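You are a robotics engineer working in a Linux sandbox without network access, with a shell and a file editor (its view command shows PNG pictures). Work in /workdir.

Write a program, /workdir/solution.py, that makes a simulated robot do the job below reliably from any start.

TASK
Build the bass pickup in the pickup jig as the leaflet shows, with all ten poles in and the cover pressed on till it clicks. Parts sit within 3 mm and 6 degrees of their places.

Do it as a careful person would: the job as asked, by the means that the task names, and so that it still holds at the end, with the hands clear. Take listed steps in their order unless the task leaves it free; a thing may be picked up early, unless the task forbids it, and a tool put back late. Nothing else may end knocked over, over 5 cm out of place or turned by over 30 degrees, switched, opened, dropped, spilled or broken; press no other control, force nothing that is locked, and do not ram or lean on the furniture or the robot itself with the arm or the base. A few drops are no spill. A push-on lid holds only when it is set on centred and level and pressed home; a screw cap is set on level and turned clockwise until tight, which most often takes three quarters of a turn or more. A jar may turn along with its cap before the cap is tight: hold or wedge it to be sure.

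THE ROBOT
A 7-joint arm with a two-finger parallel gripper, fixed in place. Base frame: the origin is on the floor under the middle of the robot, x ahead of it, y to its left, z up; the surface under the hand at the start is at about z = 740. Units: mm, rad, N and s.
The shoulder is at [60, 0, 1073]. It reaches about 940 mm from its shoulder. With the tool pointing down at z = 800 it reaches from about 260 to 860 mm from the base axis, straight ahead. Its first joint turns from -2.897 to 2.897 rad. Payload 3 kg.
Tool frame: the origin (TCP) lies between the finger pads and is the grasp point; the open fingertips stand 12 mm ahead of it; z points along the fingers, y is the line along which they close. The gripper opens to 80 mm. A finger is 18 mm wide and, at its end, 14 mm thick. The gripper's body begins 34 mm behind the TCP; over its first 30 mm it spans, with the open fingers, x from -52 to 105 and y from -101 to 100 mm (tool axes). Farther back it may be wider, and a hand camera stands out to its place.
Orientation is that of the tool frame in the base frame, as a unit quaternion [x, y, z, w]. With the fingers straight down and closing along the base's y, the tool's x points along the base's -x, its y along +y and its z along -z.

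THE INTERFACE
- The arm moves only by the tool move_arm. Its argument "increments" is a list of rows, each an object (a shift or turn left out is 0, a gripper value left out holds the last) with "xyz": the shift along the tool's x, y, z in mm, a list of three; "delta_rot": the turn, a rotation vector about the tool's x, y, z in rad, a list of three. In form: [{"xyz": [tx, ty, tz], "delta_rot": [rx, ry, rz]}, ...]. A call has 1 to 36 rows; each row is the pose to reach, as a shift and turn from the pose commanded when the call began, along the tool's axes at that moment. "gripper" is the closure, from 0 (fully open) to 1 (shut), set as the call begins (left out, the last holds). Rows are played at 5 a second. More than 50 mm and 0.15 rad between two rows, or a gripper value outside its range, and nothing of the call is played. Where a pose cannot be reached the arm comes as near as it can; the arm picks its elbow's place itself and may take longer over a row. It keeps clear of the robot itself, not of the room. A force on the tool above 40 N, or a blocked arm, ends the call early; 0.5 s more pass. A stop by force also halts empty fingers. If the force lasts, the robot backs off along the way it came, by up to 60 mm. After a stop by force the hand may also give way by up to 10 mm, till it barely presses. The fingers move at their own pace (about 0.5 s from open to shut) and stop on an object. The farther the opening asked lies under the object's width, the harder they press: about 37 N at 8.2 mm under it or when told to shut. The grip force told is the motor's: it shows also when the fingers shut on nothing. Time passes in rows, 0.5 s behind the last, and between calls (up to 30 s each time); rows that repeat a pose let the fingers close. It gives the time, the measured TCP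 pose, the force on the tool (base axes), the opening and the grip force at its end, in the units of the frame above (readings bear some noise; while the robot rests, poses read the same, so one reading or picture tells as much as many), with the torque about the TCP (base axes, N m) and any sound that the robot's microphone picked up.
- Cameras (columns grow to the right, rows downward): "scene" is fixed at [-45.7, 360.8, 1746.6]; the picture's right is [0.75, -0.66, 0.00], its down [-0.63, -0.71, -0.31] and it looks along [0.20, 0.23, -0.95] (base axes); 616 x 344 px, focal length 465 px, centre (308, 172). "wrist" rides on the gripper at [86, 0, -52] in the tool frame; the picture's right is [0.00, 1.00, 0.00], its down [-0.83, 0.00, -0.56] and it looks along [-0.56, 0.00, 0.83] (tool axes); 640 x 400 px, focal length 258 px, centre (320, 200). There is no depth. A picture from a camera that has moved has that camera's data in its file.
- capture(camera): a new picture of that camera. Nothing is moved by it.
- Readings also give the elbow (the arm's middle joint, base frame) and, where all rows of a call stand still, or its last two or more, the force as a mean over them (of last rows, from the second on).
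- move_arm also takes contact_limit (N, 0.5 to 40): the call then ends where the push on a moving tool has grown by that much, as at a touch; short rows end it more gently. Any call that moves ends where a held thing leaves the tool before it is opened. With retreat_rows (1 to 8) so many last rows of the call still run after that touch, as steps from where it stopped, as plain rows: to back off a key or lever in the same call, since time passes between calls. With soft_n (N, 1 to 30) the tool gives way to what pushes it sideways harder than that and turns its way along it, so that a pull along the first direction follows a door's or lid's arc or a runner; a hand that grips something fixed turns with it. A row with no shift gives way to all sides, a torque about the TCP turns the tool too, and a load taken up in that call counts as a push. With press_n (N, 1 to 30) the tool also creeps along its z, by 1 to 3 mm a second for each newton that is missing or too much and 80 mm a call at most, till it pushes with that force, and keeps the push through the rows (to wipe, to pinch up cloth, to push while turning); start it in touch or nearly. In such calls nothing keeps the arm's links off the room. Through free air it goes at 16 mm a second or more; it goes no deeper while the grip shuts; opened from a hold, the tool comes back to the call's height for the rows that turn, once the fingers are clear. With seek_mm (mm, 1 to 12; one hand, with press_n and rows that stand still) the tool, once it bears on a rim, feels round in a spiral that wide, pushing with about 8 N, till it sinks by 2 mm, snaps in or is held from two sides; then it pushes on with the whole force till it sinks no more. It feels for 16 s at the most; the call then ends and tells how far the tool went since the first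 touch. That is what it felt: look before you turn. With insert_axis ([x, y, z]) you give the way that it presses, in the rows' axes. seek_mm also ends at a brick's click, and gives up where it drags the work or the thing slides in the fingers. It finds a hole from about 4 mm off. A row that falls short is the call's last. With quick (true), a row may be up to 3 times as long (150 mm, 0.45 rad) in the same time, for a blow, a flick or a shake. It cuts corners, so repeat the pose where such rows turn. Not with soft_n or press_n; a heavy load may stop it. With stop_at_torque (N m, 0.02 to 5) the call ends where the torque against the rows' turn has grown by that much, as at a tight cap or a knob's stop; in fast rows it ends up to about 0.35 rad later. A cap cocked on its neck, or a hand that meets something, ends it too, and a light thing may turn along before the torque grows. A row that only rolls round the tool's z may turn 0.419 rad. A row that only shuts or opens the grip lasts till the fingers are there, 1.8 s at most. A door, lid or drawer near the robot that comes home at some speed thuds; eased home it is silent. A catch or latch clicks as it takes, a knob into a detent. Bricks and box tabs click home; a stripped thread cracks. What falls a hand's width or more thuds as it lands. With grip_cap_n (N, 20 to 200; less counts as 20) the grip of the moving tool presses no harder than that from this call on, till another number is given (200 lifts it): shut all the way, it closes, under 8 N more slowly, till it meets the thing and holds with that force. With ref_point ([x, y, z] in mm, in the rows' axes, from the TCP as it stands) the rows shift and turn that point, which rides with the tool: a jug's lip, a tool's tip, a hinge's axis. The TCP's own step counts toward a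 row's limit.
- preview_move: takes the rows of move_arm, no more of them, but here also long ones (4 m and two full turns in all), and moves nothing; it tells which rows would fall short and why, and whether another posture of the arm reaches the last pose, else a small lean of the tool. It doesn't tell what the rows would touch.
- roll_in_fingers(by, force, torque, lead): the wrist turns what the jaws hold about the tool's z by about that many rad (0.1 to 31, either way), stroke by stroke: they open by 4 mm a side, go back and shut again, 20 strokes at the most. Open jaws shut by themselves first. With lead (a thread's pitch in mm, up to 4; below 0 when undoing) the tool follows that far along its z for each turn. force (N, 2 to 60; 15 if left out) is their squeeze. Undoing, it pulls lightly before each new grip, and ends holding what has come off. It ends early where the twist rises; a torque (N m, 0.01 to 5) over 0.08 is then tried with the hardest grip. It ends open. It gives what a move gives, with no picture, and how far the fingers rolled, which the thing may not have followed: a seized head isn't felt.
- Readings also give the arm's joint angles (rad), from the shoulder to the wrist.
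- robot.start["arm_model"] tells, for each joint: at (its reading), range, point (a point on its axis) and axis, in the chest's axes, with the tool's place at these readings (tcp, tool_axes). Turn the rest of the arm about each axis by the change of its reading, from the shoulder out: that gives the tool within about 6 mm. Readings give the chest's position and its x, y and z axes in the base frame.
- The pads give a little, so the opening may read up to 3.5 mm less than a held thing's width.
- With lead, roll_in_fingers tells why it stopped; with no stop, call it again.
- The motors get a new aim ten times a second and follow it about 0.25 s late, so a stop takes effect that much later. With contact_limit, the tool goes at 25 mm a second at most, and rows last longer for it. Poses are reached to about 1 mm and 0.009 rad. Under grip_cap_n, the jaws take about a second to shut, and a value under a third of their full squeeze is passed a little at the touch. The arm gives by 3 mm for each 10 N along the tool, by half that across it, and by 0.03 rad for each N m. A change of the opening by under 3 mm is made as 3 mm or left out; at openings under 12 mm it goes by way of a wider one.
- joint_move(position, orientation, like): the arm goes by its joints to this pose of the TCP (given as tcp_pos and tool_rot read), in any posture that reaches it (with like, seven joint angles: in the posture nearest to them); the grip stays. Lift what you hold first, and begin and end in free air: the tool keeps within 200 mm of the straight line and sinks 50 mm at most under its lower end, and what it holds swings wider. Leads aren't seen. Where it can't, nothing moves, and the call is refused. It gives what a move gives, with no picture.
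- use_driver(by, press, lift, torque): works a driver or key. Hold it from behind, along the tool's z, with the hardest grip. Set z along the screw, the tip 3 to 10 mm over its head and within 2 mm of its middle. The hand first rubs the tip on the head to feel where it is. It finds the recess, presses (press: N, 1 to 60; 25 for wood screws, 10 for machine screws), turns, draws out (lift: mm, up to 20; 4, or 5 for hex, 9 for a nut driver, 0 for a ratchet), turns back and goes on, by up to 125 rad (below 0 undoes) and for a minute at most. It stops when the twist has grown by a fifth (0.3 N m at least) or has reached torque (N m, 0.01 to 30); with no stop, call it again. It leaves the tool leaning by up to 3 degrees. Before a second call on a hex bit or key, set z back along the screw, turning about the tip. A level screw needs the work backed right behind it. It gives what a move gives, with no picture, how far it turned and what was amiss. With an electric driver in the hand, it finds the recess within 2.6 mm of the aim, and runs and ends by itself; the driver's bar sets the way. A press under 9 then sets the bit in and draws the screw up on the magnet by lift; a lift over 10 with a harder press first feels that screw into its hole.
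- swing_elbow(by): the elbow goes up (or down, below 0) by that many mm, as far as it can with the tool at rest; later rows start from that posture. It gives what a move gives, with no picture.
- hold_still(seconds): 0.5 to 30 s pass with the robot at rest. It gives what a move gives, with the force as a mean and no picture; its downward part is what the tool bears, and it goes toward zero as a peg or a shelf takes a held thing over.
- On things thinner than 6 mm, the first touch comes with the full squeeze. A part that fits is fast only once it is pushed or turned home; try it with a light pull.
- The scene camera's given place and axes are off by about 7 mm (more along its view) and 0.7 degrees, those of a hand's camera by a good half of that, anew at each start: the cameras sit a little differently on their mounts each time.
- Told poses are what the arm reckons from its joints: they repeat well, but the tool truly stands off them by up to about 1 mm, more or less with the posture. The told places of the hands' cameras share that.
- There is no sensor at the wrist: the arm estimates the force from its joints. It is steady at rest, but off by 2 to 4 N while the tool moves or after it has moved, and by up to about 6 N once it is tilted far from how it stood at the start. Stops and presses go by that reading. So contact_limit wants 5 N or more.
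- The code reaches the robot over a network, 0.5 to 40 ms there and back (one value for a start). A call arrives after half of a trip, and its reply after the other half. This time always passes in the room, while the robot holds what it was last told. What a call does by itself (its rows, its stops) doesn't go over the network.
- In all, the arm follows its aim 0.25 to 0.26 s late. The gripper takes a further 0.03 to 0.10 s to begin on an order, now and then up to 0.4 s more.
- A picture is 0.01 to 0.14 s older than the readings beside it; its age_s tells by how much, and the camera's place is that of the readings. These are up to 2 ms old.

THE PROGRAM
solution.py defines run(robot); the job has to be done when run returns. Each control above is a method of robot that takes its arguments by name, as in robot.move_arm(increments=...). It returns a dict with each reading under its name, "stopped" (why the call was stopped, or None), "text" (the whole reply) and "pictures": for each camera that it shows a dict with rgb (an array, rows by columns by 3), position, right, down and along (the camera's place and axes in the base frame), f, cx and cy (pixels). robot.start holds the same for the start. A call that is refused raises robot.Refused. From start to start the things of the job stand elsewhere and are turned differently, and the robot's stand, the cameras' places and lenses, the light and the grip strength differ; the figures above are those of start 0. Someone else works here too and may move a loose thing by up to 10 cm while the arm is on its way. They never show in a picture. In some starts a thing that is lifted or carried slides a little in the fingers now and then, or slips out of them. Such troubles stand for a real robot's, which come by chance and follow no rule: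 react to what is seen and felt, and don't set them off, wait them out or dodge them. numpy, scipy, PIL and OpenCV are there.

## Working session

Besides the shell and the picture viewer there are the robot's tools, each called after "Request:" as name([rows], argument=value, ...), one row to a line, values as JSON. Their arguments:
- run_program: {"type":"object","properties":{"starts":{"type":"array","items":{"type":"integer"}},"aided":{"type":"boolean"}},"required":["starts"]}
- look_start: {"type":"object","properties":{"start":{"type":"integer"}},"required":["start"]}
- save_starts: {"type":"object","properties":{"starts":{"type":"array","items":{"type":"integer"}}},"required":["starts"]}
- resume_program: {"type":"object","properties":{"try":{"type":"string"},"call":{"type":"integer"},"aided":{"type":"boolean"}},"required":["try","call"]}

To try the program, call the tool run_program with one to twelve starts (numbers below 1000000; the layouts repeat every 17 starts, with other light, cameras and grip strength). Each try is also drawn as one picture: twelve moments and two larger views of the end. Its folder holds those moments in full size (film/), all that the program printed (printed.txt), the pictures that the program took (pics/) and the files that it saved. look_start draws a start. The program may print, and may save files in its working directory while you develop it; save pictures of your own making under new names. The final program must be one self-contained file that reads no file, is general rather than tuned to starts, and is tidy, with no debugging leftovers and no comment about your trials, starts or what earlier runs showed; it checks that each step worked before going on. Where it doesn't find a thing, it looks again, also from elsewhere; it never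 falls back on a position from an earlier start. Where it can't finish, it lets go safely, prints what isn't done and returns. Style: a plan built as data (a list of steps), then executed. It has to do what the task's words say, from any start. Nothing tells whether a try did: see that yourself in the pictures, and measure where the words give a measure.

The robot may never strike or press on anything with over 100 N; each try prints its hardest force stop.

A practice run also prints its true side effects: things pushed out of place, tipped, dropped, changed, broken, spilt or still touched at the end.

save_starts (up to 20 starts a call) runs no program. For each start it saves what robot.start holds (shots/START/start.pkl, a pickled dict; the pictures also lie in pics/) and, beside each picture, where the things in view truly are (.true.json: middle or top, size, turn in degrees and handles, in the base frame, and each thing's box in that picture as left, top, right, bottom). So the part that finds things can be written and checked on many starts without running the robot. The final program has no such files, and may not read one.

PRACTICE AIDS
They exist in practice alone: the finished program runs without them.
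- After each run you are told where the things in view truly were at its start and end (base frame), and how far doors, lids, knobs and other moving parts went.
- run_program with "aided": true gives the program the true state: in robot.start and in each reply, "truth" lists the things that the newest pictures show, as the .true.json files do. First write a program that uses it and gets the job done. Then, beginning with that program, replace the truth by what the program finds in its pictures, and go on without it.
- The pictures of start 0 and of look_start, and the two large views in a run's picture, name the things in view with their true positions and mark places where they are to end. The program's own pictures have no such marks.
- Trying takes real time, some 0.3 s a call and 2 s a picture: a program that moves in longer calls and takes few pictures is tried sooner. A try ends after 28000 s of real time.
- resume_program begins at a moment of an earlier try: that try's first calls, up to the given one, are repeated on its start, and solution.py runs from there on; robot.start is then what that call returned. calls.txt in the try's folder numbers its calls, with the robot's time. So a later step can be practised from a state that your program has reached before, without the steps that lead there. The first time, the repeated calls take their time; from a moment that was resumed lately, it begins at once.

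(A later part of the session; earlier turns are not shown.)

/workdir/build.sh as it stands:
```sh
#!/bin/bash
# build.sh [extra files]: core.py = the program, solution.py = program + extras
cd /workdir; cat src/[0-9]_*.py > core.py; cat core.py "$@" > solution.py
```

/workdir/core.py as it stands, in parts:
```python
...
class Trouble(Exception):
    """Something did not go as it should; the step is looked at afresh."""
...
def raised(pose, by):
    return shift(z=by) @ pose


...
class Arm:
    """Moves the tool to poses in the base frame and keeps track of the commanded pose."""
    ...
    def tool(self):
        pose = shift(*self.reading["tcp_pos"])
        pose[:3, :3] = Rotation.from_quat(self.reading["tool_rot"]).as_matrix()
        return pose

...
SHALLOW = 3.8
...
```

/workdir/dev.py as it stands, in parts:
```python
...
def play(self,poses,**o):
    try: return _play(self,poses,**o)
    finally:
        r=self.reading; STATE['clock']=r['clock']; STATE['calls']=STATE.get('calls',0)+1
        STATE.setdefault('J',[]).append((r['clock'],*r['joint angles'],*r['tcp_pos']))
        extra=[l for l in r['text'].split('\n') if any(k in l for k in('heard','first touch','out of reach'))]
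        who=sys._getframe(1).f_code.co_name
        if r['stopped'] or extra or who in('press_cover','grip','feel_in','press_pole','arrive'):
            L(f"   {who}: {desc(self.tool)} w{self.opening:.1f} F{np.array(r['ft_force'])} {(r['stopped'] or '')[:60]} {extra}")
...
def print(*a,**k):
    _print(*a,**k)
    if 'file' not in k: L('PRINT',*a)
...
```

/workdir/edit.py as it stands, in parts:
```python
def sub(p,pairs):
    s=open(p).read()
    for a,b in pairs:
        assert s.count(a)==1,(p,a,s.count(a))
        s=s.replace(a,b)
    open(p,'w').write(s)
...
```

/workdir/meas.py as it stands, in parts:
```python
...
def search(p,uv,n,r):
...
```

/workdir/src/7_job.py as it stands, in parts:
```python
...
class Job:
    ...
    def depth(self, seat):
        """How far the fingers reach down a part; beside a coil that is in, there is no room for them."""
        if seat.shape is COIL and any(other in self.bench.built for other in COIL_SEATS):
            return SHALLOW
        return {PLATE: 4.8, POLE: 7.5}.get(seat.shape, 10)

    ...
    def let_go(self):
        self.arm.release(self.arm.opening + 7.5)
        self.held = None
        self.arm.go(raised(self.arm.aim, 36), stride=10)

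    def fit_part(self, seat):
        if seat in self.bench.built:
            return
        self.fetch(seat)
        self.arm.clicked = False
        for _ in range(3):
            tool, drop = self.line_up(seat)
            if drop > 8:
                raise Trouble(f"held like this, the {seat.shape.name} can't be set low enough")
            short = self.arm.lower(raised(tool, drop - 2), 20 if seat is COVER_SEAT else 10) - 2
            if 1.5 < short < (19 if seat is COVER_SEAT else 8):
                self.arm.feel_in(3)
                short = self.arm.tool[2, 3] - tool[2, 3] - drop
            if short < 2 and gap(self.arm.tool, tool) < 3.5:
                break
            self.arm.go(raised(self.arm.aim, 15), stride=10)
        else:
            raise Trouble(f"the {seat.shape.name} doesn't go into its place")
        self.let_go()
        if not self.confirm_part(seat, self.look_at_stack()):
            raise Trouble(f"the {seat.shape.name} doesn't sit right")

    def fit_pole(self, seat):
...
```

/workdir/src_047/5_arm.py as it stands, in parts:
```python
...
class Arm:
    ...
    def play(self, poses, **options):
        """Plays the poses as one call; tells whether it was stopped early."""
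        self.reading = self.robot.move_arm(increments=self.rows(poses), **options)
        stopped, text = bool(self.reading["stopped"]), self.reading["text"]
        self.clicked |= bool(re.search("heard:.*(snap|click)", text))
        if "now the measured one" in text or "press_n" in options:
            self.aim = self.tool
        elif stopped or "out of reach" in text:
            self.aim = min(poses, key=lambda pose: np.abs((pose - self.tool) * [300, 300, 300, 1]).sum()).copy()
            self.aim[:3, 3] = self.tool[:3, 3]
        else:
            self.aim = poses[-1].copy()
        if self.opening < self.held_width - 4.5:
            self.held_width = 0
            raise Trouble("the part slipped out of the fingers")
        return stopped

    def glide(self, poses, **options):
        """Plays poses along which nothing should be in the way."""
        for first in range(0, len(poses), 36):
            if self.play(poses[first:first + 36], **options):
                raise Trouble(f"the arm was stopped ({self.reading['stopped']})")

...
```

```bash
cd /workdir && for s in 156 162; do echo == $s; awk '{d=$2-p; p=$2; if($4=="move_arm") printf "%s:%.1f ", $1, d; else if($4=="capture") printf "C "; else printf "| "}' runs/048_start$s/calls.txt | fold -w 200; echo; done; grep -h "stopped in row" runs/04[2-79]*/log.txt | grep -v "changed by as much" | cut -c1-200
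```

```text
== 156
| C | 4:2.7 C 6:5.2 C 8:4.4 C 10:2.7 C 12:4.8 C 14:2.3 C 16:3.8 C | 19:6.6 C | 22:2.5 C | 25:2.5 C | 28:2.5 C | 31:2.7 C | 34:2.5 C | 37:2.5 C | 40:2.6 C | 43:4.6 C 45:4.1 46:1.9 C 48:1.4 | 50:3.0 C 5
2:2.9 53:1.4 54:1.5 55:4.9 C 57:2.4 C | 60:2.7 C 62:4.2 63:1.9 C 65:1.3 | 67:3.6 C 69:1.7 C 71:2.4 72:4.1 73:1.3 74:1.6 75:5.1 C 77:2.3 C | 80:4.9 C 82:1.6 83:1.5 84:4.9 C 86:2.4 C | 89:3.1 C | 92:2.5
 C | 95:2.5 C | 98:2.5 C | 101:2.7 C | 104:2.5 C | 107:2.5 C | 110:2.5 C | 113:4.7 C 115:4.2 116:1.9 C 118:1.3 | 120:3.4 C 122:1.7 C 124:3.0 125:0.8 126:1.5 127:5.3 C 129:2.3 C | 132:2.3 C 134:4.2 135
:1.9 C 137:1.3 | 139:2.1 C 141:2.8 142:0.9 143:2.7 144:1.3 145:1.5 C 147:3.0 C 149:2.6 C | 152:2.7 C 154:4.2 155:1.9 C 157:1.3 | 159:3.9 C 161:3.1 162:1.3 163:1.5 C | 166:2.5 C 168:4.1 169:1.9 C 171:1
.4 | 173:2.7 C 175:3.1 176:1.3 177:1.5 C | 180:2.7 C 182:4.2 183:1.9 C 185:1.3 | 187:3.0 C 189:3.2 190:1.3 191:1.5 C | 194:2.9 C 196:4.2 197:1.9 C 199:1.3 | 201:3.0 C 203:3.2 204:1.3 205:1.5 C | 208:4
.1 C 210:4.2 211:1.9 C 213:1.4 | 215:3.9 C 217:3.2 218:1.1 219:1.5 C | 222:3.3 C 224:4.2 225:1.9 C 227:1.4 | 229:3.6 C 231:3.2 232:1.3 233:1.5 C | 236:3.3 C 238:4.2 239:1.9 C 241:1.4 | 243:3.7 C 245:3
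.1 246:1.3 247:1.5 C | 250:5.2 C 252:4.2 253:1.9 C 255:1.3 | 257:2.6 258:1.6 259:1.5 260:2.9 C 262:2.3 C | 265:3.1 C | 268:2.6 C | 271:2.6 C | 274:2.5 C | 277:2.7 C | 280:2.5 C | 283:2.5 C | 286:2.5 C
 | 289:5.0 290:1.1 291:1.1 C 293:4.2 294:1.9 C 296:1.4 | 298:3.8 C 300:3.3 301:1.3 302:1.5 C | 305:2.9 C | 308:6.0 309:4.1 310:1.9 311:1.3 | 313:4.8 314:2.7 315:1.7 316:1.9 | 318:3.5 C 320:4.1 321:1.9
 C 323:1.4 | 325:3.3 C 327:3.3 328:1.3 329:1.6 C 331:4.3 C 333:2.4 C | 336:3.0 C 338:4.2 339:1.9 C 341:1.3 | 343:3.0 C 345:4.0 346:1.3 347:1.5 348:5.0 C 350:2.5 C | 353:4.3 354:2.6 355:0.9 356:0.9 357
:0.9 358:0.9 359:0.9 360:0.9 361:1.0 362:0.9 363:1.7 364:5.0 C 366:2.5 C 368:1.4 
== 162
| C | 4:3.3 C 6:4.8 C 8:4.3 C 10:2.8 C 12:4.8 C 14:2.3 C 16:3.8 C | 19:6.5 C | 22:2.5 C | 25:2.6 C | 28:2.6 C | 31:2.8 C | 34:2.5 C | 37:2.5 C | 40:2.5 C | 43:4.6 C 45:4.2 46:2.1 47:1.3 | 49:3.3 50:2.
8 51:1.3 52:1.9 | 54:2.2 C 56:4.1 57:2.2 C 59:1.3 | 61:3.1 C 63:3.1 64:1.3 65:1.6 66:4.9 C 68:2.8 C | 71:3.4 C 73:4.2 74:2.1 C 76:1.4 | 78:4.0 C 80:3.1 81:1.4 82:1.5 83:5.1 C 85:2.5 C | 88:4.2 C 90:4.
2 91:2.3 C 93:1.4 | 95:3.8 C 97:3.0 98:0.7 99:1.5 100:5.3 C 102:2.5 C | 105:3.9 C 107:4.1 108:2.1 C 110:1.3 | 112:2.4 C 114:3.2 115:1.1 116:1.5 C | 119:3.4 C 121:4.2 122:2.1 C 124:1.3 | 126:2.8 C 128:
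3.2 129:1.1 130:1.5 C | 133:2.3 C 135:4.2 136:2.1 C 138:1.4 | 140:2.6 C 142:3.2 143:1.1 144:1.5 C | 147:2.4 C 149:4.1 150:2.2 C 152:1.3 | 154:2.6 C 156:3.2 157:1.1 158:1.5 C | 161:3.6 C 163:4.1 164:2.
2 C 166:1.3 | 168:3.2 C 170:3.0 171:1.3 172:1.5 C | 175:2.9 C 177:4.1 178:2.2 C 180:1.3 | 182:4.0 C 184:3.2 185:1.1 186:1.5 C | 189:3.4 C 191:4.2 192:2.1 C 194:1.4 | 196:3.9 C 198:3.4 199:1.3 200:1.5 
C | 203:3.1 C 205:4.1 206:2.1 C 208:1.3 | 210:4.2 C 212:3.0 213:1.3 214:1.5 C | 217:3.2 C 219:4.2 220:2.1 C 222:1.4 | 224:2.6 C 226:2.5 227:1.3 228:1.6 C | 231:4.2 C 233:4.2 234:2.1 C 236:1.4 | 238:2.
8 C 240:2.5 241:1.2 242:1.5 C 244:5.2 C 246:2.5 C | 249:4.5 C 251:4.2 252:2.3 C 254:1.3 | 256:2.8 C 258:3.9 259:1.8 260:1.5 261:5.0 C 263:2.5 C | 266:5.2 267:2.5 268:0.9 269:0.9 270:1.0 271:0.9 272:0.
9 273:0.9 274:0.9 275:1.8 276:4.9 C 278:2.3 C 280:1.4 
[ 104.1]    feel_in: [100.5 604.2 768.3] yaw180 p0.0 r-0.5 w48.3 F[ 0.3  1.3 -0.5] stopped in row 2: it sank and bears again, or is held from t ['the tool went since the first touch: [0.1, -1.3, -0.2]
[ 355.7]    arrive: [ 98.6 593.  786.9] yaw42 p8.0 r-0.4 w8.0 F[-2.3 -0.6  1.2] stopped in row 3: the force on the tool passed its limit at  []
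[ 465.2]    feel_in: [ 50.3 603.1 783.4] yaw180 p0.4 r-3.3 w49.2 F[-0.3  1.4  0.7] stopped in row 2: it sank and bears again, or is held from t ['the tool went since the first touch: [1.8, -1.5, 0.3]'
[ 124.5]    feel_in: [100.  615.3 776.2] yaw180 p0.5 r-0.1 w21.2 F[-0.4 -0.5  0.9] stopped in row 2: it sank and bears again, or is held from t ['the tool went since the first touch: [1.8, -1.4, -5.3]
[ 433.2]    feel_in: [ 99.8 603.5 779.4] yaw180 p0.1 r-0.6 w49.0 F[0.2 2.8 1.2] stopped in row 2: it sank and bears again, or is held from t ['the tool went since the first touch: [1.0, -1.2, 0.5]']
[ 145.1]    feel_in: [488.6 487.3 784.2] yaw136 p0.2 r-8.8 w21.1 F[2.5 4.9 1.9] stopped in row 2: it sank and bears again, or is held from t ['the tool went since the first touch: [-1.4, -2.2, -3.1]']
[ 271.0]    grip: [633.6 261.6 765.8] yaw132 p-0.0 r0.1 w8.2 F[3.  1.9 1.3] stopped in row 3: the force on the tool passed its limit at  []
[ 410.7]    feel_in: [498.6 497.1 779.6] yaw-45 p-0.2 r0.5 w49.2 F[2.7 5.  0.3] stopped in row 2: it sank and bears again, or is held from t ['the tool went since the first touch: [-1.0, -2.4, 0.4]']
[ 404.2]    feel_in: [427.6 497.5 779.4] yaw135 p0.0 r-0.4 w49.0 F[-1.1  1.4 -0.4] stopped in row 2: it sank and bears again, or is held from t ['the tool went since the first touch: [-1.3, -1.9, 0.4]
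[ 116.2]    feel_in: [100.1 616.2 775.7] yaw180 p0.6 r0.0 w21.2 F[-0.8  0.7  0.8] stopped in row 2: it sank and bears again, or is held from t ['the tool went since the first touch: [2.7, -0.8, -5.2]'
[ 156.6]    feel_in: [101.5 589.2 783.9] yaw180 p1.3 r-9.1 w21.1 F[-0.8  0.3  0.3] stopped in row 2: it sank and bears again, or is held from t ['the tool went since the first touch: [3.5, -1.6, -3.3]
[ 170.4]    feel_in: [100.  589.1 783.7] yaw180 p0.6 r-9.5 w21.1 F[0.2 0.6 0.1] stopped in row 2: it sank and bears again, or is held from t ['the tool went since the first touch: [1.9, -2.0, -3.5]']
[ 249.6]    glide: [  0.3 566.3 787.2] yaw6 p0.2 r0.2 w0.4 F[-1.6 -1.6  1.5] stopped in row 4: the held thing left the tool; the commande []
[ 411.5]    glide: [206.6 667.2 805.6] yaw24 p0.2 r0.2 w0.0 F[-0.1 -1.9  0.1] stopped in row 10: the held thing left the tool; the command []
[ 671.4]    feel_in: [200.2 605.  776.7] yaw180 p0.1 r-0.1 w49.2 F[-0.3 -1.6  1.1] stopped in row 2: it sank and bears again, or is held from t ['the tool went since the first touch: [-0.2, 0.1, -0.7]
[ 111.0]    glide: [150.  616.4 806.5] yaw180 p0.1 r-0.0 w0.0 F[-0.9 -0.6  0.2] stopped in row 10: the held thing left the tool; the command []
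[ 204.4]    glide: [ 54.9 596.1 806.2] yaw11 p0.4 r3.6 w1.9 F[0.6 0.8 0.6] stopped in row 7: the held thing left the tool; the commande []
[ 106.5]    glide: [-96.7 650.4 789.6] yaw107 p0.2 r-0.1 w0.0 F[-0.6 -0.7 -0.2] stopped in row 6: the held thing left the tool; the commande []
[ 190.6]    glide: [-147.1  673.7  788.5] yaw191 p7.9 r-17.6 w0.0 F[ 0.4 -0.6 -1. ] stopped in row 6: the held thing left the tool; the commande []
[ 258.9]    feel_in: [ 51.4 589.8 784.5] yaw180 p-0.0 r-7.5 w21.0 F[ 0.  -1.3  1.8] stopped in row 2: it sank and bears again, or is held from t ['the tool went since the first touch: [0.0, -1.9, 0.0]
[ 399.8]    glide: [536.  388.3 808.1] yaw135 p15.9 r0.1 w32.9 F[ 1.7  1.6 -0.6] stopped in row 11: the held thing left the tool; the command []
[  99.1]    glide: [563.8 158.6 777.7] yaw107 p0.0 r-0.3 w0.0 F[-0.7  0.2 -1. ] stopped in row 4: the held thing left the tool; the commande []
[ 406.8]    feel_in: [152.2 605.6 778.5] yaw1 p0.1 r-0.3 w49.0 F[-0.7 -1.1  2.1] stopped in row 2: it sank and bears again, or is held from t ['the tool went since the first touch: [1.8, -0.4, 0.2]']
[  78.8]    glide: [501.  510.3 792.8] yaw-39 p-0.1 r0.1 w6.4 F[ 1.5 -0.7 -0.3] stopped in row 6: the held thing left the tool; the commande []
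[ 212.2]    glide: [300.5 513.3 777.7] yaw-25 p0.0 r-0.1 w25.3 F[2.8 0.7 0.6] stopped in row 4: the held thing left the tool; the commande []
[ 384.0]    glide: [163.8 556.6 804.7] yaw40 p-0.1 r-0.2 w0.0 F[-0.8 -0.5  0.2] stopped in row 8: the held thing left the tool; the commande []
[ 136.2]    glide: [-60.1 636.3 788. ] yaw152 p0.0 r-0.1 w0.0 F[-0.2  0.3  0.7] stopped in row 4: the held thing left the tool; the commande []
[ 151.8]    feel_in: [487.8 487.2 784.1] yaw135 p0.9 r-8.9 w20.9 F[0.6 0.5 0.7] stopped in row 2: it sank and bears again, or is held from t ['the tool went since the first touch: [-0.3, -3.5, -3.7]']
[ 107.0]    glide: [378.8 364.2 781.6] yaw-33 p0.2 r0.2 w8.6 F[-3.6  1.5  0.2] stopped in row 4: the held thing left the tool; the commande []
[ 310.6]    glide: [520.3 464.2 809.9] yaw135 p-0.0 r-0.3 w0.0 F[-1.6  0.3  0. ] stopped in row 7: the held thing left the tool; the commande []
[ 139.7]    release: [ 589.8 -150.5  783.3] yaw89 p0.1 r-7.2 w29.1 F[-1.1  0.7 -0.7] stopped in row 1: the force on the tool passed its limit at  []
[ 124.2]    feel_in: [615.6 -50.4 775.3] yaw89 p0.6 r-0.4 w21.1 F[ 0.6  0.4 -1.1] stopped in row 2: it sank and bears again, or is held from t ['the tool went since the first touch: [-0.4, -2.1, 0.0]'
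[ 464.1]    feel_in: [603.5 -50.2 778.3] yaw91 p-0.0 r-0.6 w49.0 F[ 2.   0.3 -0.1] stopped in row 2: it sank and bears again, or is held from t ['the tool went since the first touch: [-1.7, 0.1, 0.4]'
[ 210.5]    glide: [-56.4 582.6 799.1] yaw145 p1.6 r-2.3 w0.0 F[-0.7  0.   0. ] stopped in row 7: the held thing left the tool; the commande []
```

```bash
cd /workdir && python3 - <<'EOF'
import glob,re
for f in sorted(glob.glob('runs/04[2-79]*/log.txt')):
    t=open(f).read()
    m=re.search(r'STEP set coil 2.*?STEP put in pole 1',t,re.S)
    if not m: continue
    L=m.group(0).split('\n')
    i=max(k for k,l in enumerate(L) if 'lined up' in l)
    print(f[5:17],' || '.join(re.sub(r'\s+',' ',l[9:])[:125] for l in L[i:] if re.search('lined|lower|release|feel',l)).replace('lined up ','').replace('miss(tool) ',''))
EOF
grep -n -B8 -A4 "release:" runs/047_start155/log.txt | cut -c1-220
```

```text
042_start101  [199.9 590.9 782.1] yaw180 p0.0 r-7.0 drop 3.5 grip [-0.01 0. 23.06] ||  lower -> short 0.0 [ 0.13 -0.44 -0.97] at [200. 591.2 784.6] yaw180 p-0.0 r-7.5 Fz 2.6
042_start111  [100.2 590. 781.7] yaw179 p0.0 r-7.0 drop 3.0 grip [-0.5 -0. 23.55] ||  lower -> short 0.0 [-0.1 -0.61 -1.25] at [100.1 590.5 784. ] yaw180 p0.1 r-7.2 Fz 2.7
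042_start549  [ 49.9 590.8 782. ] yaw180 p0.0 r-7.0 drop 3.0 grip [ 0.1 0. 23.66] ||  lower -> short 1.0 [-0.56 -0.05 -1.03] at [ 49.3 590.7 784. ] yaw180 p0.1 r-7.2 Fz 1.1
042_start561  [ 99.5 589.6 782.4] yaw180 p0.0 r-7.0 drop 3.0 grip [ 0. 0. 23.36] ||  lower -> short 0.0 [-0.32 -0.54 -0.65] at [ 99.2 590.1 784.1] yaw180 p0.1 r-7.1 Fz 3.5
043_start111  [100.2 590.5 782. ] yaw180 p0.0 r-7.0 drop 2.5 grip [-0.26 0. 23.77] ||  lower -> short 1.6 [-0.2 -0.23 -1.63] at [100. 590.5 784.1] yaw179 p0.0 r-6.9 Fz 0.9
043_start112  [150.2 590.8 782.6] yaw180 p0.0 r-7.0 drop 2.5 grip [ 0.13 0. 23.85] ||  lower -> short 0.0 [ 0.15 -0.9 -0.98] at [150.4 591.6 784.2] yaw180 p-0.1 r-7.0 Fz 0.6
043_start113  [591.7 299.4 782.7] yaw90 p0.0 r-7.0 drop 2.5 grip [-0.1 0. 23.77] ||  lower -> short 0.0 [ 0.38 -0.29 -0.9 ] at [591.9 299. 784.1] yaw90 p0.1 r-7.1 Fz 1.6
043_start114  [489.5 489.5 782.7] yaw135 p0.0 r-7.0 drop 3.0 grip [ 0.02 0. 23.54] ||  lower -> short 3.6 [ 0.29 -0.82 -3.49] at [490. 489.6 787.3] yaw135 p-0.0 r-7.2 Fz 6.5 ||  feel_in: [488.6 487.3 784.2] yaw136 p0.2 r-8.8 w21.1 F[2.5 4.9 1.9] stopped in row 2: it sank and bears again, or is held fr
043_start115  [149.4 591.9 783.2] yaw180 p0.0 r-7.0 drop 2.5 grip [-0.09 -0. 23.95] ||  lower -> short 0.0 [ 0.2 -0.53 -1.03] at [149.6 592.3 784.8] yaw180 p0.1 r-7.1 Fz 3.4
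043_start116  [489.1 418.2 782.2] yaw-45 p0.0 r7.0 drop 3.0 grip [ 0.11 0. 23.41] ||  lower -> short 0.0 [ 0.24 0.37 -1.07] at [489.1 418.5 784.3] yaw-45 p-0.0 r6.9 Fz 2.4
043_start117  [418.1 488.8 782.4] yaw135 p0.0 r-7.0 drop 3.0 grip [ 0.13 0. 23.23] ||  lower -> short 1.5 [ 0.11 -1.4 -1.37] at [419. 489.6 784.9] yaw135 p0.2 r-7.1 Fz 1.8
043_start119  [ 98.1 590.6 781.6] yaw180 p0.7 r-7.6 drop 3.5 grip [ 2.05 0.15 22.78] ||  lower -> short 4.3 [-0.19 -0.76 -4.22] at [ 98. 590.8 787.4] yaw180 p0.8 r-7.6 Fz 0.2 ||  feel_in: [100. 589.1 783.7] yaw180 p0.6 r-9.5 w21.1 F[0.2 0.6 0.1] stopped in row 2: it sank and bears again, or is held fro
043_start120  [523.9 383.2 782.2] yaw135 p0.0 r-7.0 drop 2.5 grip [ 0.09 0. 23.85] ||  lower -> short 1.6 [ 0.38 -0.41 -1.56] at [524.3 383.1 784.3] yaw135 p-0.0 r-7.1 Fz 3.9
043_start121  [ 590.4 -150.8 782.3] yaw90 p0.0 r-7.0 drop 2.5 grip [ 0.54 0. 23.99] ||  lower -> short 0.0 [ 0.77 -0.24 -1.08] at [ 590.5 -151.6 783.9] yaw90 p-0.1 r-6.9 Fz 5.7
043_start122  [591.4 -50.3 782.5] yaw90 p0.0 r-7.0 drop 2.5 grip [ 0.28 -0. 23.87] ||  lower -> short 1.5 [ 0.17 -0.51 -1.45] at [591.7 -50.5 784.5] yaw90 p0.2 r-7.0 Fz 0.0
044_start118  [200.7 590.6 781.8] yaw180 p0.0 r-7.0 drop 2.5 grip [-0.04 -0. 23.87] ||  lower -> short 1.4 [-0.15 -0.64 -1.37] at [200.5 591.1 783.7] yaw180 p-0.1 r-7.1 Fz 4.3
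044_start123  [149. 591.2 782.8] yaw0 p0.0 r7.0 drop 2.5 grip [-0.21 0. 24.05] ||  lower -> short 0.0 [-0.42 0.69 -0.85] at [149.4 591.8 784.2] yaw0 p-0.1 r6.9 Fz 2.3
044_start124  [ 51.5 591.2 783.3] yaw180 p0.0 r-7.0 drop 2.0 grip [-0.36 0. 24.22] ||  lower -> short 4.3 [ 0.03 -1.18 -4.22] at [ 51.5 591.9 787.6] yaw180 p0.1 r-7.0 Fz 1.4 ||  feel_in: [ 51.4 589.8 784.5] yaw180 p-0.0 r-7.5 w21.0 F[ 0. -1.3 1.8] stopped in row 2: it sank and bears again, or is held 
044_start125  [523.2 382. 782.6] yaw135 p0.0 r-7.0 drop 2.5 grip [-0.04 -0. 24.13] ||  lower -> short 0.0 [ 0.05 -0.5 -1.06] at [523.5 382.2 784.2] yaw135 p0.2 r-7.3 Fz 3.5
044_start126  [524.1 382. 782.2] yaw-45 p0.0 r7.0 drop 3.0 grip [-0.24 0. 23.23] ||  lower -> short 0.0 [ 0.11 0.46 -1.31] at [524.2 382.3 784.6] yaw-45 p0.2 r7.0 Fz 1.5
044_start127  [ 591. -100.9 781.8] yaw90 p0.0 r-7.0 drop 2.5 grip [ 0.14 0. 23.7 ] ||  lower -> short 2.4 [ 0.06 -0.49 -2.4 ] at [ 591.2 -101. 784.7] yaw90 p0.2 r-7.3 Fz 3.6
044_start128  [ 99.5 592. 782.5] yaw180 p0.0 r-7.0 drop 3.0 grip [ 0.32 -0. 23.47] ||  lower -> short 0.0 [ 0.03 0.01 -1.07] at [ 99.5 591.9 784.6] yaw180 p0.2 r-7.0 Fz 4.4
044_start129  [150.5 591.5 782.7] yaw180 p0.0 r-7.0 drop 2.5 grip [-0.02 -0. 23.88] ||  lower -> short 0.0 [ 0.12 -0.5 -1.29] at [150.6 591.8 784.5] yaw180 p0.2 r-7.0 Fz 3.8
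044_start130  [591.2 300.3 781.9] yaw90 p0.0 r-7.0 drop 3.0 grip [-0.24 0. 23.28] ||  lower -> short 1.5 [-0.39 -0.58 -1.42] at [591.6 300.7 784.4] yaw90 p-0.1 r-7.1 Fz 3.8
044_start131  [488.6 488.4 782.1] yaw135 p0.0 r-7.0 drop 3.5 grip [-0.07 0. 23.1 ] ||  lower -> short 0.0 [ 0.18 -0.28 -0.83] at [488.9 488.4 784.5] yaw135 p0.2 r-7.3 Fz -0.8
044_start132  [150.2 591.1 782.5] yaw180 p0.0 r-7.0 drop 3.0 grip [-0.06 0. 23.63] ||  lower -> short 0.0 [-0.09 -0.49 -0.93] at [150.1 591.5 784.5] yaw180 p0.2 r-7.2 Fz 2.5
044_start133  [488.1 419. 782.5] yaw135 p0.0 r-7.0 drop 3.0 grip [ 0.03 0. 23.56] ||  lower -> short 0.0 [-0.36 -0.38 -0.8 ] at [488. 419.5 784.3] yaw135 p-0.2 r-7.0 Fz -1.4
047_start141  [ 51.4 592. 782.3] yaw181 p0.0 r-7.0 drop 3.0 grip [-0.12 0. 23.51] ||  lower -> short 3.0 [ 0.01 -0.88 -2.94] at [ 51.4 592.5 786.3] yaw181 p0.1 r-6.8 Fz 1.4
047_start146  [150. 591. 781.8] yaw0 p0.0 r7.0 drop 3.0 grip [-0.08 0. 23.44] ||  lower -> short 0.0 [-0.3 0.43 -1.35] at [150.3 591.3 784.2] yaw0 p0.2 r7.1 Fz 2.5
047_start147  [591.2 301.5 782.5] yaw90 p0.0 r-7.0 drop 3.0 grip [ 0.36 -0. 23.58] ||  lower -> short 0.0 [-0.06 -0.12 -0.84] at [591.2 301.6 784.3] yaw90 p-0.2 r-7.0 Fz 1.4
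047_start148  [487.5 490.5 781.3] yaw135 p0.7 r-7.7 drop 4.0 grip [ 1.72 0.27 22.16] ||  lower -> short 4.6 [ 0.34 -0.86 -4.56] at [488. 490.4 787.9] yaw135 p0.9 r-7.7 Fz 1.4 ||  feel_in: [487.8 487.2 784.1] yaw135 p0.9 r-8.9 w20.9 F[0.6 0.5 0.7] stopped in row 2: it sank and bears again, or is held fr
047_start149  [150.1 590.7 782. ] yaw180 p0.0 r-7.0 drop 3.0 grip [ 0.32 0. 23.26] ||  lower -> short 0.0 [ 0.3 -0.64 -1.27] at [150.4 591.2 784.3] yaw180 p0.1 r-7.0 Fz 3.7
047_start150  [488.1 418. 781.6] yaw135 p0.0 r-7.0 drop 3.0 grip [-0.3 0. 23.21] ||  lower -> short 1.7 [ 0.34 -0.47 -1.63] at [488.5 418. 784.3] yaw135 p0.1 r-7.2 Fz 3.2
047_start151  [417.3 489.8 782.6] yaw135 p0.0 r-7.0 drop 2.5 grip [ 0.69 -0. 23.77] ||  lower -> short 1.8 [-0.55 -0.86 -1.67] at [417.4 490.6 784.9] yaw135 p-0.1 r-7.0 Fz 5.3
047_start152  [200.3 591.3 782.1] yaw180 p0.0 r-7.0 drop 3.5 grip [ 0.01 0. 22.81] ||  lower -> short 0.0 [-0.02 -0.88 -1.08] at [200.3 592. 784.8] yaw180 p0.0 r-7.0 Fz 1.0
047_start153  [ 98.6 590.4 782. ] yaw180 p0.0 r-7.0 drop 3.5 grip [ 0.01 0. 23.1 ] ||  lower -> short 0.0 [-0.17 -0.7 -0.92] at [ 98.4 591. 784.5] yaw180 p-0.0 r-6.8 Fz 2.7
047_start154  [524.3 381.6 781. ] yaw135 p0.0 r-7.0 drop 3.0 grip [ 0.17 0. 23.48] ||  lower -> short 0.0 [-0.23 -0.36 -0.69] at [524.3 382. 782.7] yaw135 p-0.1 r-7.0 Fz 2.2
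047_start155  [ 590.9 -150.7 781.5] yaw89 p0.0 r-7.0 drop 3.0 grip [-0.12 -0. 23.6 ] ||  lower -> short 0.0 [-0.05 0.17 -0.69] at [ 590.6 -150.6 783.2] yaw89 p0.1 r-7.2 Fz 0.5 ||  release: [ 589.8 -150.5 783.3] yaw89 p0.1 r-7.2 w29.1 F[-1.1 0.7 -0.7] stopped in row 1: the force on the tool passed its li
047_start158  [ 50.6 590.6 782.6] yaw180 p0.0 r-7.0 drop 2.5 grip [-0.27 0. 23.71] ||  lower -> short 1.6 [ 0.01 -0.51 -1.55] at [ 50.6 590.9 784.7] yaw180 p-0.1 r-7.3 Fz 0.4
049_start156  [590.1 -50.8 782.8] yaw90 p0.0 r-7.0 drop 2.5 grip [ 0.02 0. 24.1 ] ||  lower -> short 1.2 [ 0.11 -0.44 -1.16] at [590.4 -50.9 784.5] yaw89 p-0.0 r-7.2 Fz 0.3
049_start162  [ 98.9 590.7 782.6] yaw180 p0.0 r-7.0 drop 3.0 grip [ 0.53 0. 23.49] ||  lower -> short 0.0 [ 0.32 -0.63 -0.82] at [ 99.2 591.2 784.5] yaw180 p-0.0 r-7.1 Fz 0.9
38-[ 128.5]    lower -> short 0.0 miss(tool) [-0.21 -0.59 -0.1 ] at [393.1 -97.4 763.5] yaw9 p0.1 r0.1 Fz -2.2
39-[ 130.7]    grip: [392.7 -97.3 763.5] yaw9 p0.1 r0.1 w21.1 F[-0.6  0.7 -1.3]  []
40-[ 130.7]    sight_in_hand pic26 share 0.80 d(tool) [ 0.32 -0.24  0.13] rot [ 0.3 -0.  -0.6] at [392.6 -97.5 739.8]
41-[ 132.0]   choose fit the coil: cost 0.6 [ 590.9 -150.7  781.5] yaw89 p0.0 r-7.0 open 28 makeshift False swing 0 strain 0.0
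42-[ 136.0]    sight_in_hand pic27 share 0.84 d(tool) [ 0.84 -0.03 -0.53] rot [-0.3  0.4 -0.1] at [ 594.4 -151.8  788.6]
43-[ 136.0]    follow_slide grip [-0.12 -0.   23.6 ] 
44-[ 136.0]   lined up [ 590.9 -150.7  781.5] yaw89 p0.0 r-7.0 drop 3.0 grip [-0.12 -0.   23.6 ]
45-[ 138.9]    lower -> short 0.0 miss(tool) [-0.05  0.17 -0.69] at [ 590.6 -150.6  783.2] yaw89 p0.1 r-7.2 Fz 0.5
46:[ 139.7]    release: [ 589.8 -150.5  783.3] yaw89 p0.1 r-7.2 w29.1 F[-1.1  0.7 -0.7] stopped in row 1: the force on the tool passed its limit at  []
47-[ 148.9]    confirm_part pic28 share 0.99 d(tool) [-0.08 -0.46 -0.26] rot [-3.2  0.4  0.1] at [ 593.6 -150.8  758.3]
48-[ 148.9]    confirm_part pic28 share 0.95 d(tool) [-0.97 -0.5  -0.45] rot [0. 0. 0.] at [ 594.5 -150.8  758.1]
49-[ 148.9] STEP put in pole 1 [-0.3  0.4  0.1  2.2 -0.   0.5 -0.2]
50-[ 148.9]   choose take the pole: cost 1.0 [ 612.1 -249.6  763.9] yaw-90 p0.0 r0.0 open 20 makeshift False swing 0 strain 0.0
```

```bash
cd /workdir && cat > exp_rel.py <<'EOF'


LIFT = 0
def run(robot):
    arm = Arm(robot)
    print("start", arm.tool[:3, 3], arm.opening, robot.start["ft_force"])
    if LIFT:
        rot = arm.tool[:3, :3]
        r = robot.move_arm(increments=[{"xyz": (rot.T @ [0, 0, LIFT]).tolist()}])
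        print("lifted", r["tcp_pos"], r["ft_force"], r["stopped"])
    r = robot.move_arm(increments=[{"xyz": [0, 0, 0]}] * 3, gripper=1 - (arm.opening + 7.5) / 80)
    print("opened", r["tcp_pos"], r["grip_width"], r["ft_force"], r["stopped"])
    rot = arm.tool[:3, :3]
    robot.move_arm(increments=[{"xyz": (rot.T @ [0, 0, 10 * k]).tolist()} for k in range(1, 7)])
EOF
./build.sh exp_rel.py
```

```text
(no output)
```

Request:
resume_program(try="048_start162", call=97)

```text
start 162: the program ran to its end; ended at 169 s after 2 calls; force stops 1, the hardest at 40 N; side effects: none; picture: runs/050_start162/film.png
truly, at the start (base frame, mm): green baseplate middle [152.0, 750.0, 758.0], turned -11.0 degrees; wound bass coil middle [-41.0, 543.0, 747.0], turned 84.0 degrees; wound bass coil middle [-206.0, 624.0, 747.0], turned -59.0 degrees; pole piece middle [370.0, 722.0, 750.0], turned -54.0 degrees; pole piece middle [388.0, 614.0, 750.0], turned -89.0 degrees; pole piece middle [191.0, 502.0, 750.0], turned -146.0 degrees; pole piece middle [371.0, 524.0, 750.0], turned 147.0 degrees; pole piece middle [223.0, 600.0, 750.0], turned 163.0 degrees; pole piece middle [304.0, 745.0, 750.0], turned -19.0 degrees; pole piece middle [16.0, 534.0, 750.0], turned -82.0 degrees; pole piece middle [210.0, 549.0, 750.0], turned 45.0 degrees; black bass cover middle [94.0, 444.0, 749.0], turned 4.0 degrees; drilled pole block middle [280.0, 630.0, 749.0], turned 0.0 degrees; baseplate rest middle [152.0, 750.0, 747.0], turned -11.0 degrees; control pot middle [442.0, 626.0, 757.0], turned -35.0 degrees
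truly, at the end (base frame, mm): green baseplate middle [100.0, 605.0, 760.0], turned 0.0 degrees; wound bass coil middle [100.0, 616.0, 766.0], turned -1.0 degrees; wound bass coil middle [100.0, 594.0, 766.0], turned 0.0 degrees; pole piece middle [370.0, 722.0, 750.0], turned -54.0 degrees; pole piece middle [388.0, 614.0, 750.0], turned -89.0 degrees; pole piece middle [9.0, 611.0, 750.0], turned -53.0 degrees; pole piece middle [28.0, 661.0, 750.0], turned -127.0 degrees; pole piece middle [191.0, 502.0, 750.0], turned -146.0 degrees; pole piece middle [371.0, 524.0, 750.0], turned 147.0 degrees; pole piece middle [223.0, 600.0, 750.0], turned 163.0 degrees; pole piece middle [304.0, 745.0, 750.0], turned -19.0 degrees; pole piece middle [16.0, 534.0, 750.0], turned -82.0 degrees; pole piece middle [210.0, 549.0, 750.0], turned 45.0 degrees; black bass cover middle [94.0, 444.0, 749.0], turned 4.0 degrees; baseplate rest middle [152.0, 750.0, 747.0], turned -11.0 degrees; drilled pole block middle [280.0, 630.0, 749.0], turned 0.0 degrees
start [100.1 591.6 784.6] 21.0 [-0.1, -1.1, 1.8]
opened [100.1, 591.8, 785.3] 22.0 [-0.5, -0.5, -0.6] stopped in row 1: the force on the tool passed its limit at 40 N (the readings are from after the stop); the commanded pose is now the measured one
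```

Request:
resume_program(try="048_start156", call=124)

```text
start 156: the program ran to its end; ended at 198 s after 2 calls; force stops 1, the hardest at 40 N; side effects: none; picture: runs/051_start156/film.png
truly, at the start (base frame, mm): green baseplate middle [751.0, 71.0, 758.0], turned -84.0 degrees; wound bass coil middle [691.0, 232.0, 747.0], turned 93.0 degrees; wound bass coil middle [494.0, 89.0, 747.0], turned -165.0 degrees; pole piece middle [795.0, -247.0, 750.0], turned 40.0 degrees; pole piece middle [724.0, -132.0, 750.0], turned 22.0 degrees; pole piece middle [471.0, -130.0, 750.0], turned -121.0 degrees; pole piece middle [733.0, -234.0, 750.0], turned 97.0 degrees; pole piece middle [673.0, 36.0, 750.0], turned 39.0 degrees; black bass cover middle [431.0, -20.0, 749.0], turned 38.0 degrees
truly, at the end (base frame, mm): green baseplate middle [605.0, -49.0, 760.0], turned -90.0 degrees; wound bass coil middle [594.0, -49.0, 766.0], turned 90.0 degrees; wound bass coil middle [617.0, -49.0, 766.0], turned -90.0 degrees; pole piece middle [724.0, -132.0, 750.0], turned 22.0 degrees; pole piece middle [471.0, -130.0, 750.0], turned -121.0 degrees; pole piece middle [673.0, 36.0, 750.0], turned 39.0 degrees; black bass cover middle [431.0, -20.0, 749.0], turned 38.0 degrees; drilled pole block middle [630.0, -230.0, 749.0], turned -90.0 degrees; baseplate rest middle [751.0, 71.0, 747.0], turned -84.0 degrees; bass pickup leaflet middle [923.0, -37.0, 873.0], turned -88.0 degrees; control pot middle [626.0, -392.0, 757.0], turned -125.0 degrees; control pot middle [560.0, -457.0, 757.0], turned -70.0 degrees; control pot middle [692.0, -454.0, 757.0], turned -30.0 degrees
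start [591.5 -49.4 784.3] 21.0 [-0.5, -0.2, 2.6]
opened [591.2, -49.5, 784.7] 24.0 [-0.4, -0.1, -0.6] stopped in row 1: the force on the tool passed its limit at 40 N (the readings are from after the stop); the commanded pose is now the measured one
```

```bash
cd /workdir && sed -i 's/^LIFT = 0/LIFT = 2/' exp_rel.py && ./build.sh exp_rel.py
```

```text
(no output)
```

Request:
resume_program(try="048_start162", call=97)

```text
start 162: the program ran to its end; ended at 170 s after 3 calls; force stops 0; side effects: none; picture: runs/052_start162/film.png
truly, at the start (base frame, mm): green baseplate middle [152.0, 750.0, 758.0], turned -11.0 degrees; wound bass coil middle [-41.0, 543.0, 747.0], turned 84.0 degrees; wound bass coil middle [-206.0, 624.0, 747.0], turned -59.0 degrees; pole piece middle [370.0, 722.0, 750.0], turned -54.0 degrees; pole piece middle [388.0, 614.0, 750.0], turned -89.0 degrees; pole piece middle [191.0, 502.0, 750.0], turned -146.0 degrees; pole piece middle [371.0, 524.0, 750.0], turned 147.0 degrees; pole piece middle [223.0, 600.0, 750.0], turned 163.0 degrees; pole piece middle [304.0, 745.0, 750.0], turned -19.0 degrees; pole piece middle [16.0, 534.0, 750.0], turned -82.0 degrees; pole piece middle [210.0, 549.0, 750.0], turned 45.0 degrees; black bass cover middle [94.0, 444.0, 749.0], turned 4.0 degrees; drilled pole block middle [280.0, 630.0, 749.0], turned 0.0 degrees; baseplate rest middle [152.0, 750.0, 747.0], turned -11.0 degrees; control pot middle [442.0, 626.0, 757.0], turned -35.0 degrees
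truly, at the end (base frame, mm): green baseplate middle [100.0, 605.0, 760.0], turned 0.0 degrees; wound bass coil middle [100.0, 617.0, 766.0], turned 0.0 degrees; wound bass coil middle [100.0, 594.0, 766.0], turned 0.0 degrees; pole piece middle [370.0, 722.0, 750.0], turned -54.0 degrees; pole piece middle [388.0, 614.0, 750.0], turned -89.0 degrees; pole piece middle [9.0, 611.0, 750.0], turned -53.0 degrees; pole piece middle [28.0, 661.0, 750.0], turned -127.0 degrees; pole piece middle [191.0, 502.0, 750.0], turned -146.0 degrees; pole piece middle [371.0, 524.0, 750.0], turned 147.0 degrees; pole piece middle [223.0, 600.0, 750.0], turned 163.0 degrees; pole piece middle [304.0, 745.0, 750.0], turned -19.0 degrees; pole piece middle [16.0, 534.0, 750.0], turned -82.0 degrees; pole piece middle [210.0, 549.0, 750.0], turned 45.0 degrees; black bass cover middle [94.0, 444.0, 749.0], turned 4.0 degrees; baseplate rest middle [152.0, 750.0, 747.0], turned -11.0 degrees; drilled pole block middle [280.0, 630.0, 749.0], turned 0.0 degrees
start [100.1 591.6 784.6] 21.0 [-0.1, -1.1, 1.8]
lifted [100.0, 591.3, 785.1] [-0.3, -0.6, -1.2] None
opened [99.9, 591.6, 785.2] 28.0 [-0.4, -0.7, -0.5] None
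```

Request:
resume_program(try="048_start156", call=124)

```text
start 156: the program ran to its end; ended at 200 s after 3 calls; force stops 0; side effects: none; picture: runs/053_start156/film.png
truly, at the start (base frame, mm): green baseplate middle [751.0, 71.0, 758.0], turned -84.0 degrees; wound bass coil middle [691.0, 232.0, 747.0], turned 93.0 degrees; wound bass coil middle [494.0, 89.0, 747.0], turned -165.0 degrees; pole piece middle [795.0, -247.0, 750.0], turned 40.0 degrees; pole piece middle [724.0, -132.0, 750.0], turned 22.0 degrees; pole piece middle [471.0, -130.0, 750.0], turned -121.0 degrees; pole piece middle [733.0, -234.0, 750.0], turned 97.0 degrees; pole piece middle [673.0, 36.0, 750.0], turned 39.0 degrees; black bass cover middle [431.0, -20.0, 749.0], turned 38.0 degrees
truly, at the end (base frame, mm): green baseplate middle [605.0, -49.0, 760.0], turned -90.0 degrees; wound bass coil middle [594.0, -49.0, 766.0], turned 90.0 degrees; wound bass coil middle [617.0, -49.0, 766.0], turned -90.0 degrees; pole piece middle [724.0, -132.0, 750.0], turned 22.0 degrees; pole piece middle [471.0, -130.0, 750.0], turned -121.0 degrees; pole piece middle [673.0, 36.0, 750.0], turned 39.0 degrees; black bass cover middle [431.0, -20.0, 749.0], turned 38.0 degrees; drilled pole block middle [630.0, -230.0, 749.0], turned -90.0 degrees; baseplate rest middle [751.0, 71.0, 747.0], turned -84.0 degrees; bass pickup leaflet middle [923.0, -37.0, 873.0], turned -88.0 degrees; control pot middle [626.0, -392.0, 757.0], turned -125.0 degrees; control pot middle [560.0, -457.0, 757.0], turned -70.0 degrees; control pot middle [692.0, -454.0, 757.0], turned -30.0 degrees
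start [591.5 -49.4 784.3] 21.0 [-0.5, -0.2, 2.6]
lifted [591.2, -49.1, 784.9] [-0.6, -0.6, -0.2] None
opened [591.3, -49.1, 785.0] 28.1 [-0.7, -0.7, 0.6] None
```

```bash
cd /workdir && ./build.sh && md5sum solution.py
```

```text
24a7fd52682b8cd111bcbaf24a80d149  solution.py
```

```bash
cd /workdir && python3 - <<'EOF'
from edit import sub
sub('src/5_arm.py',[('''        self.held_width = 0
        self.play([self.aim] * 3, gripper=1 - min(opening, 80) / 80)
''','''        self.held_width = 0
        for _ in range(2):
            if not self.play([self.aim] * 3, gripper=1 - min(opening, 80) / 80):
                break

    def ease_off(self):
        """Lifts the fingers just off what they rest on, so that they don't catch on it as they open."""
        self.play([raised(self.aim, self.tool[2, 3] + 0.8 - self.aim[2, 3])])
''')])
sub('src/7_job.py',[('''            raise Trouble(f"the {seat.shape.name} doesn't go into its place")
        self.let_go()
''','''            raise Trouble(f"the {seat.shape.name} doesn't go into its place")
        if self.depth(seat) == SHALLOW:
            self.arm.ease_off()
        self.let_go()
''')])
EOF
./build.sh dev.py && python3 -c "import core" && sed -i "s/'feel_in','press_pole','arrive'/'feel_in','press_pole','arrive','ease_off'/" dev.py && ./build.sh dev.py
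```

```text
(no output)
```

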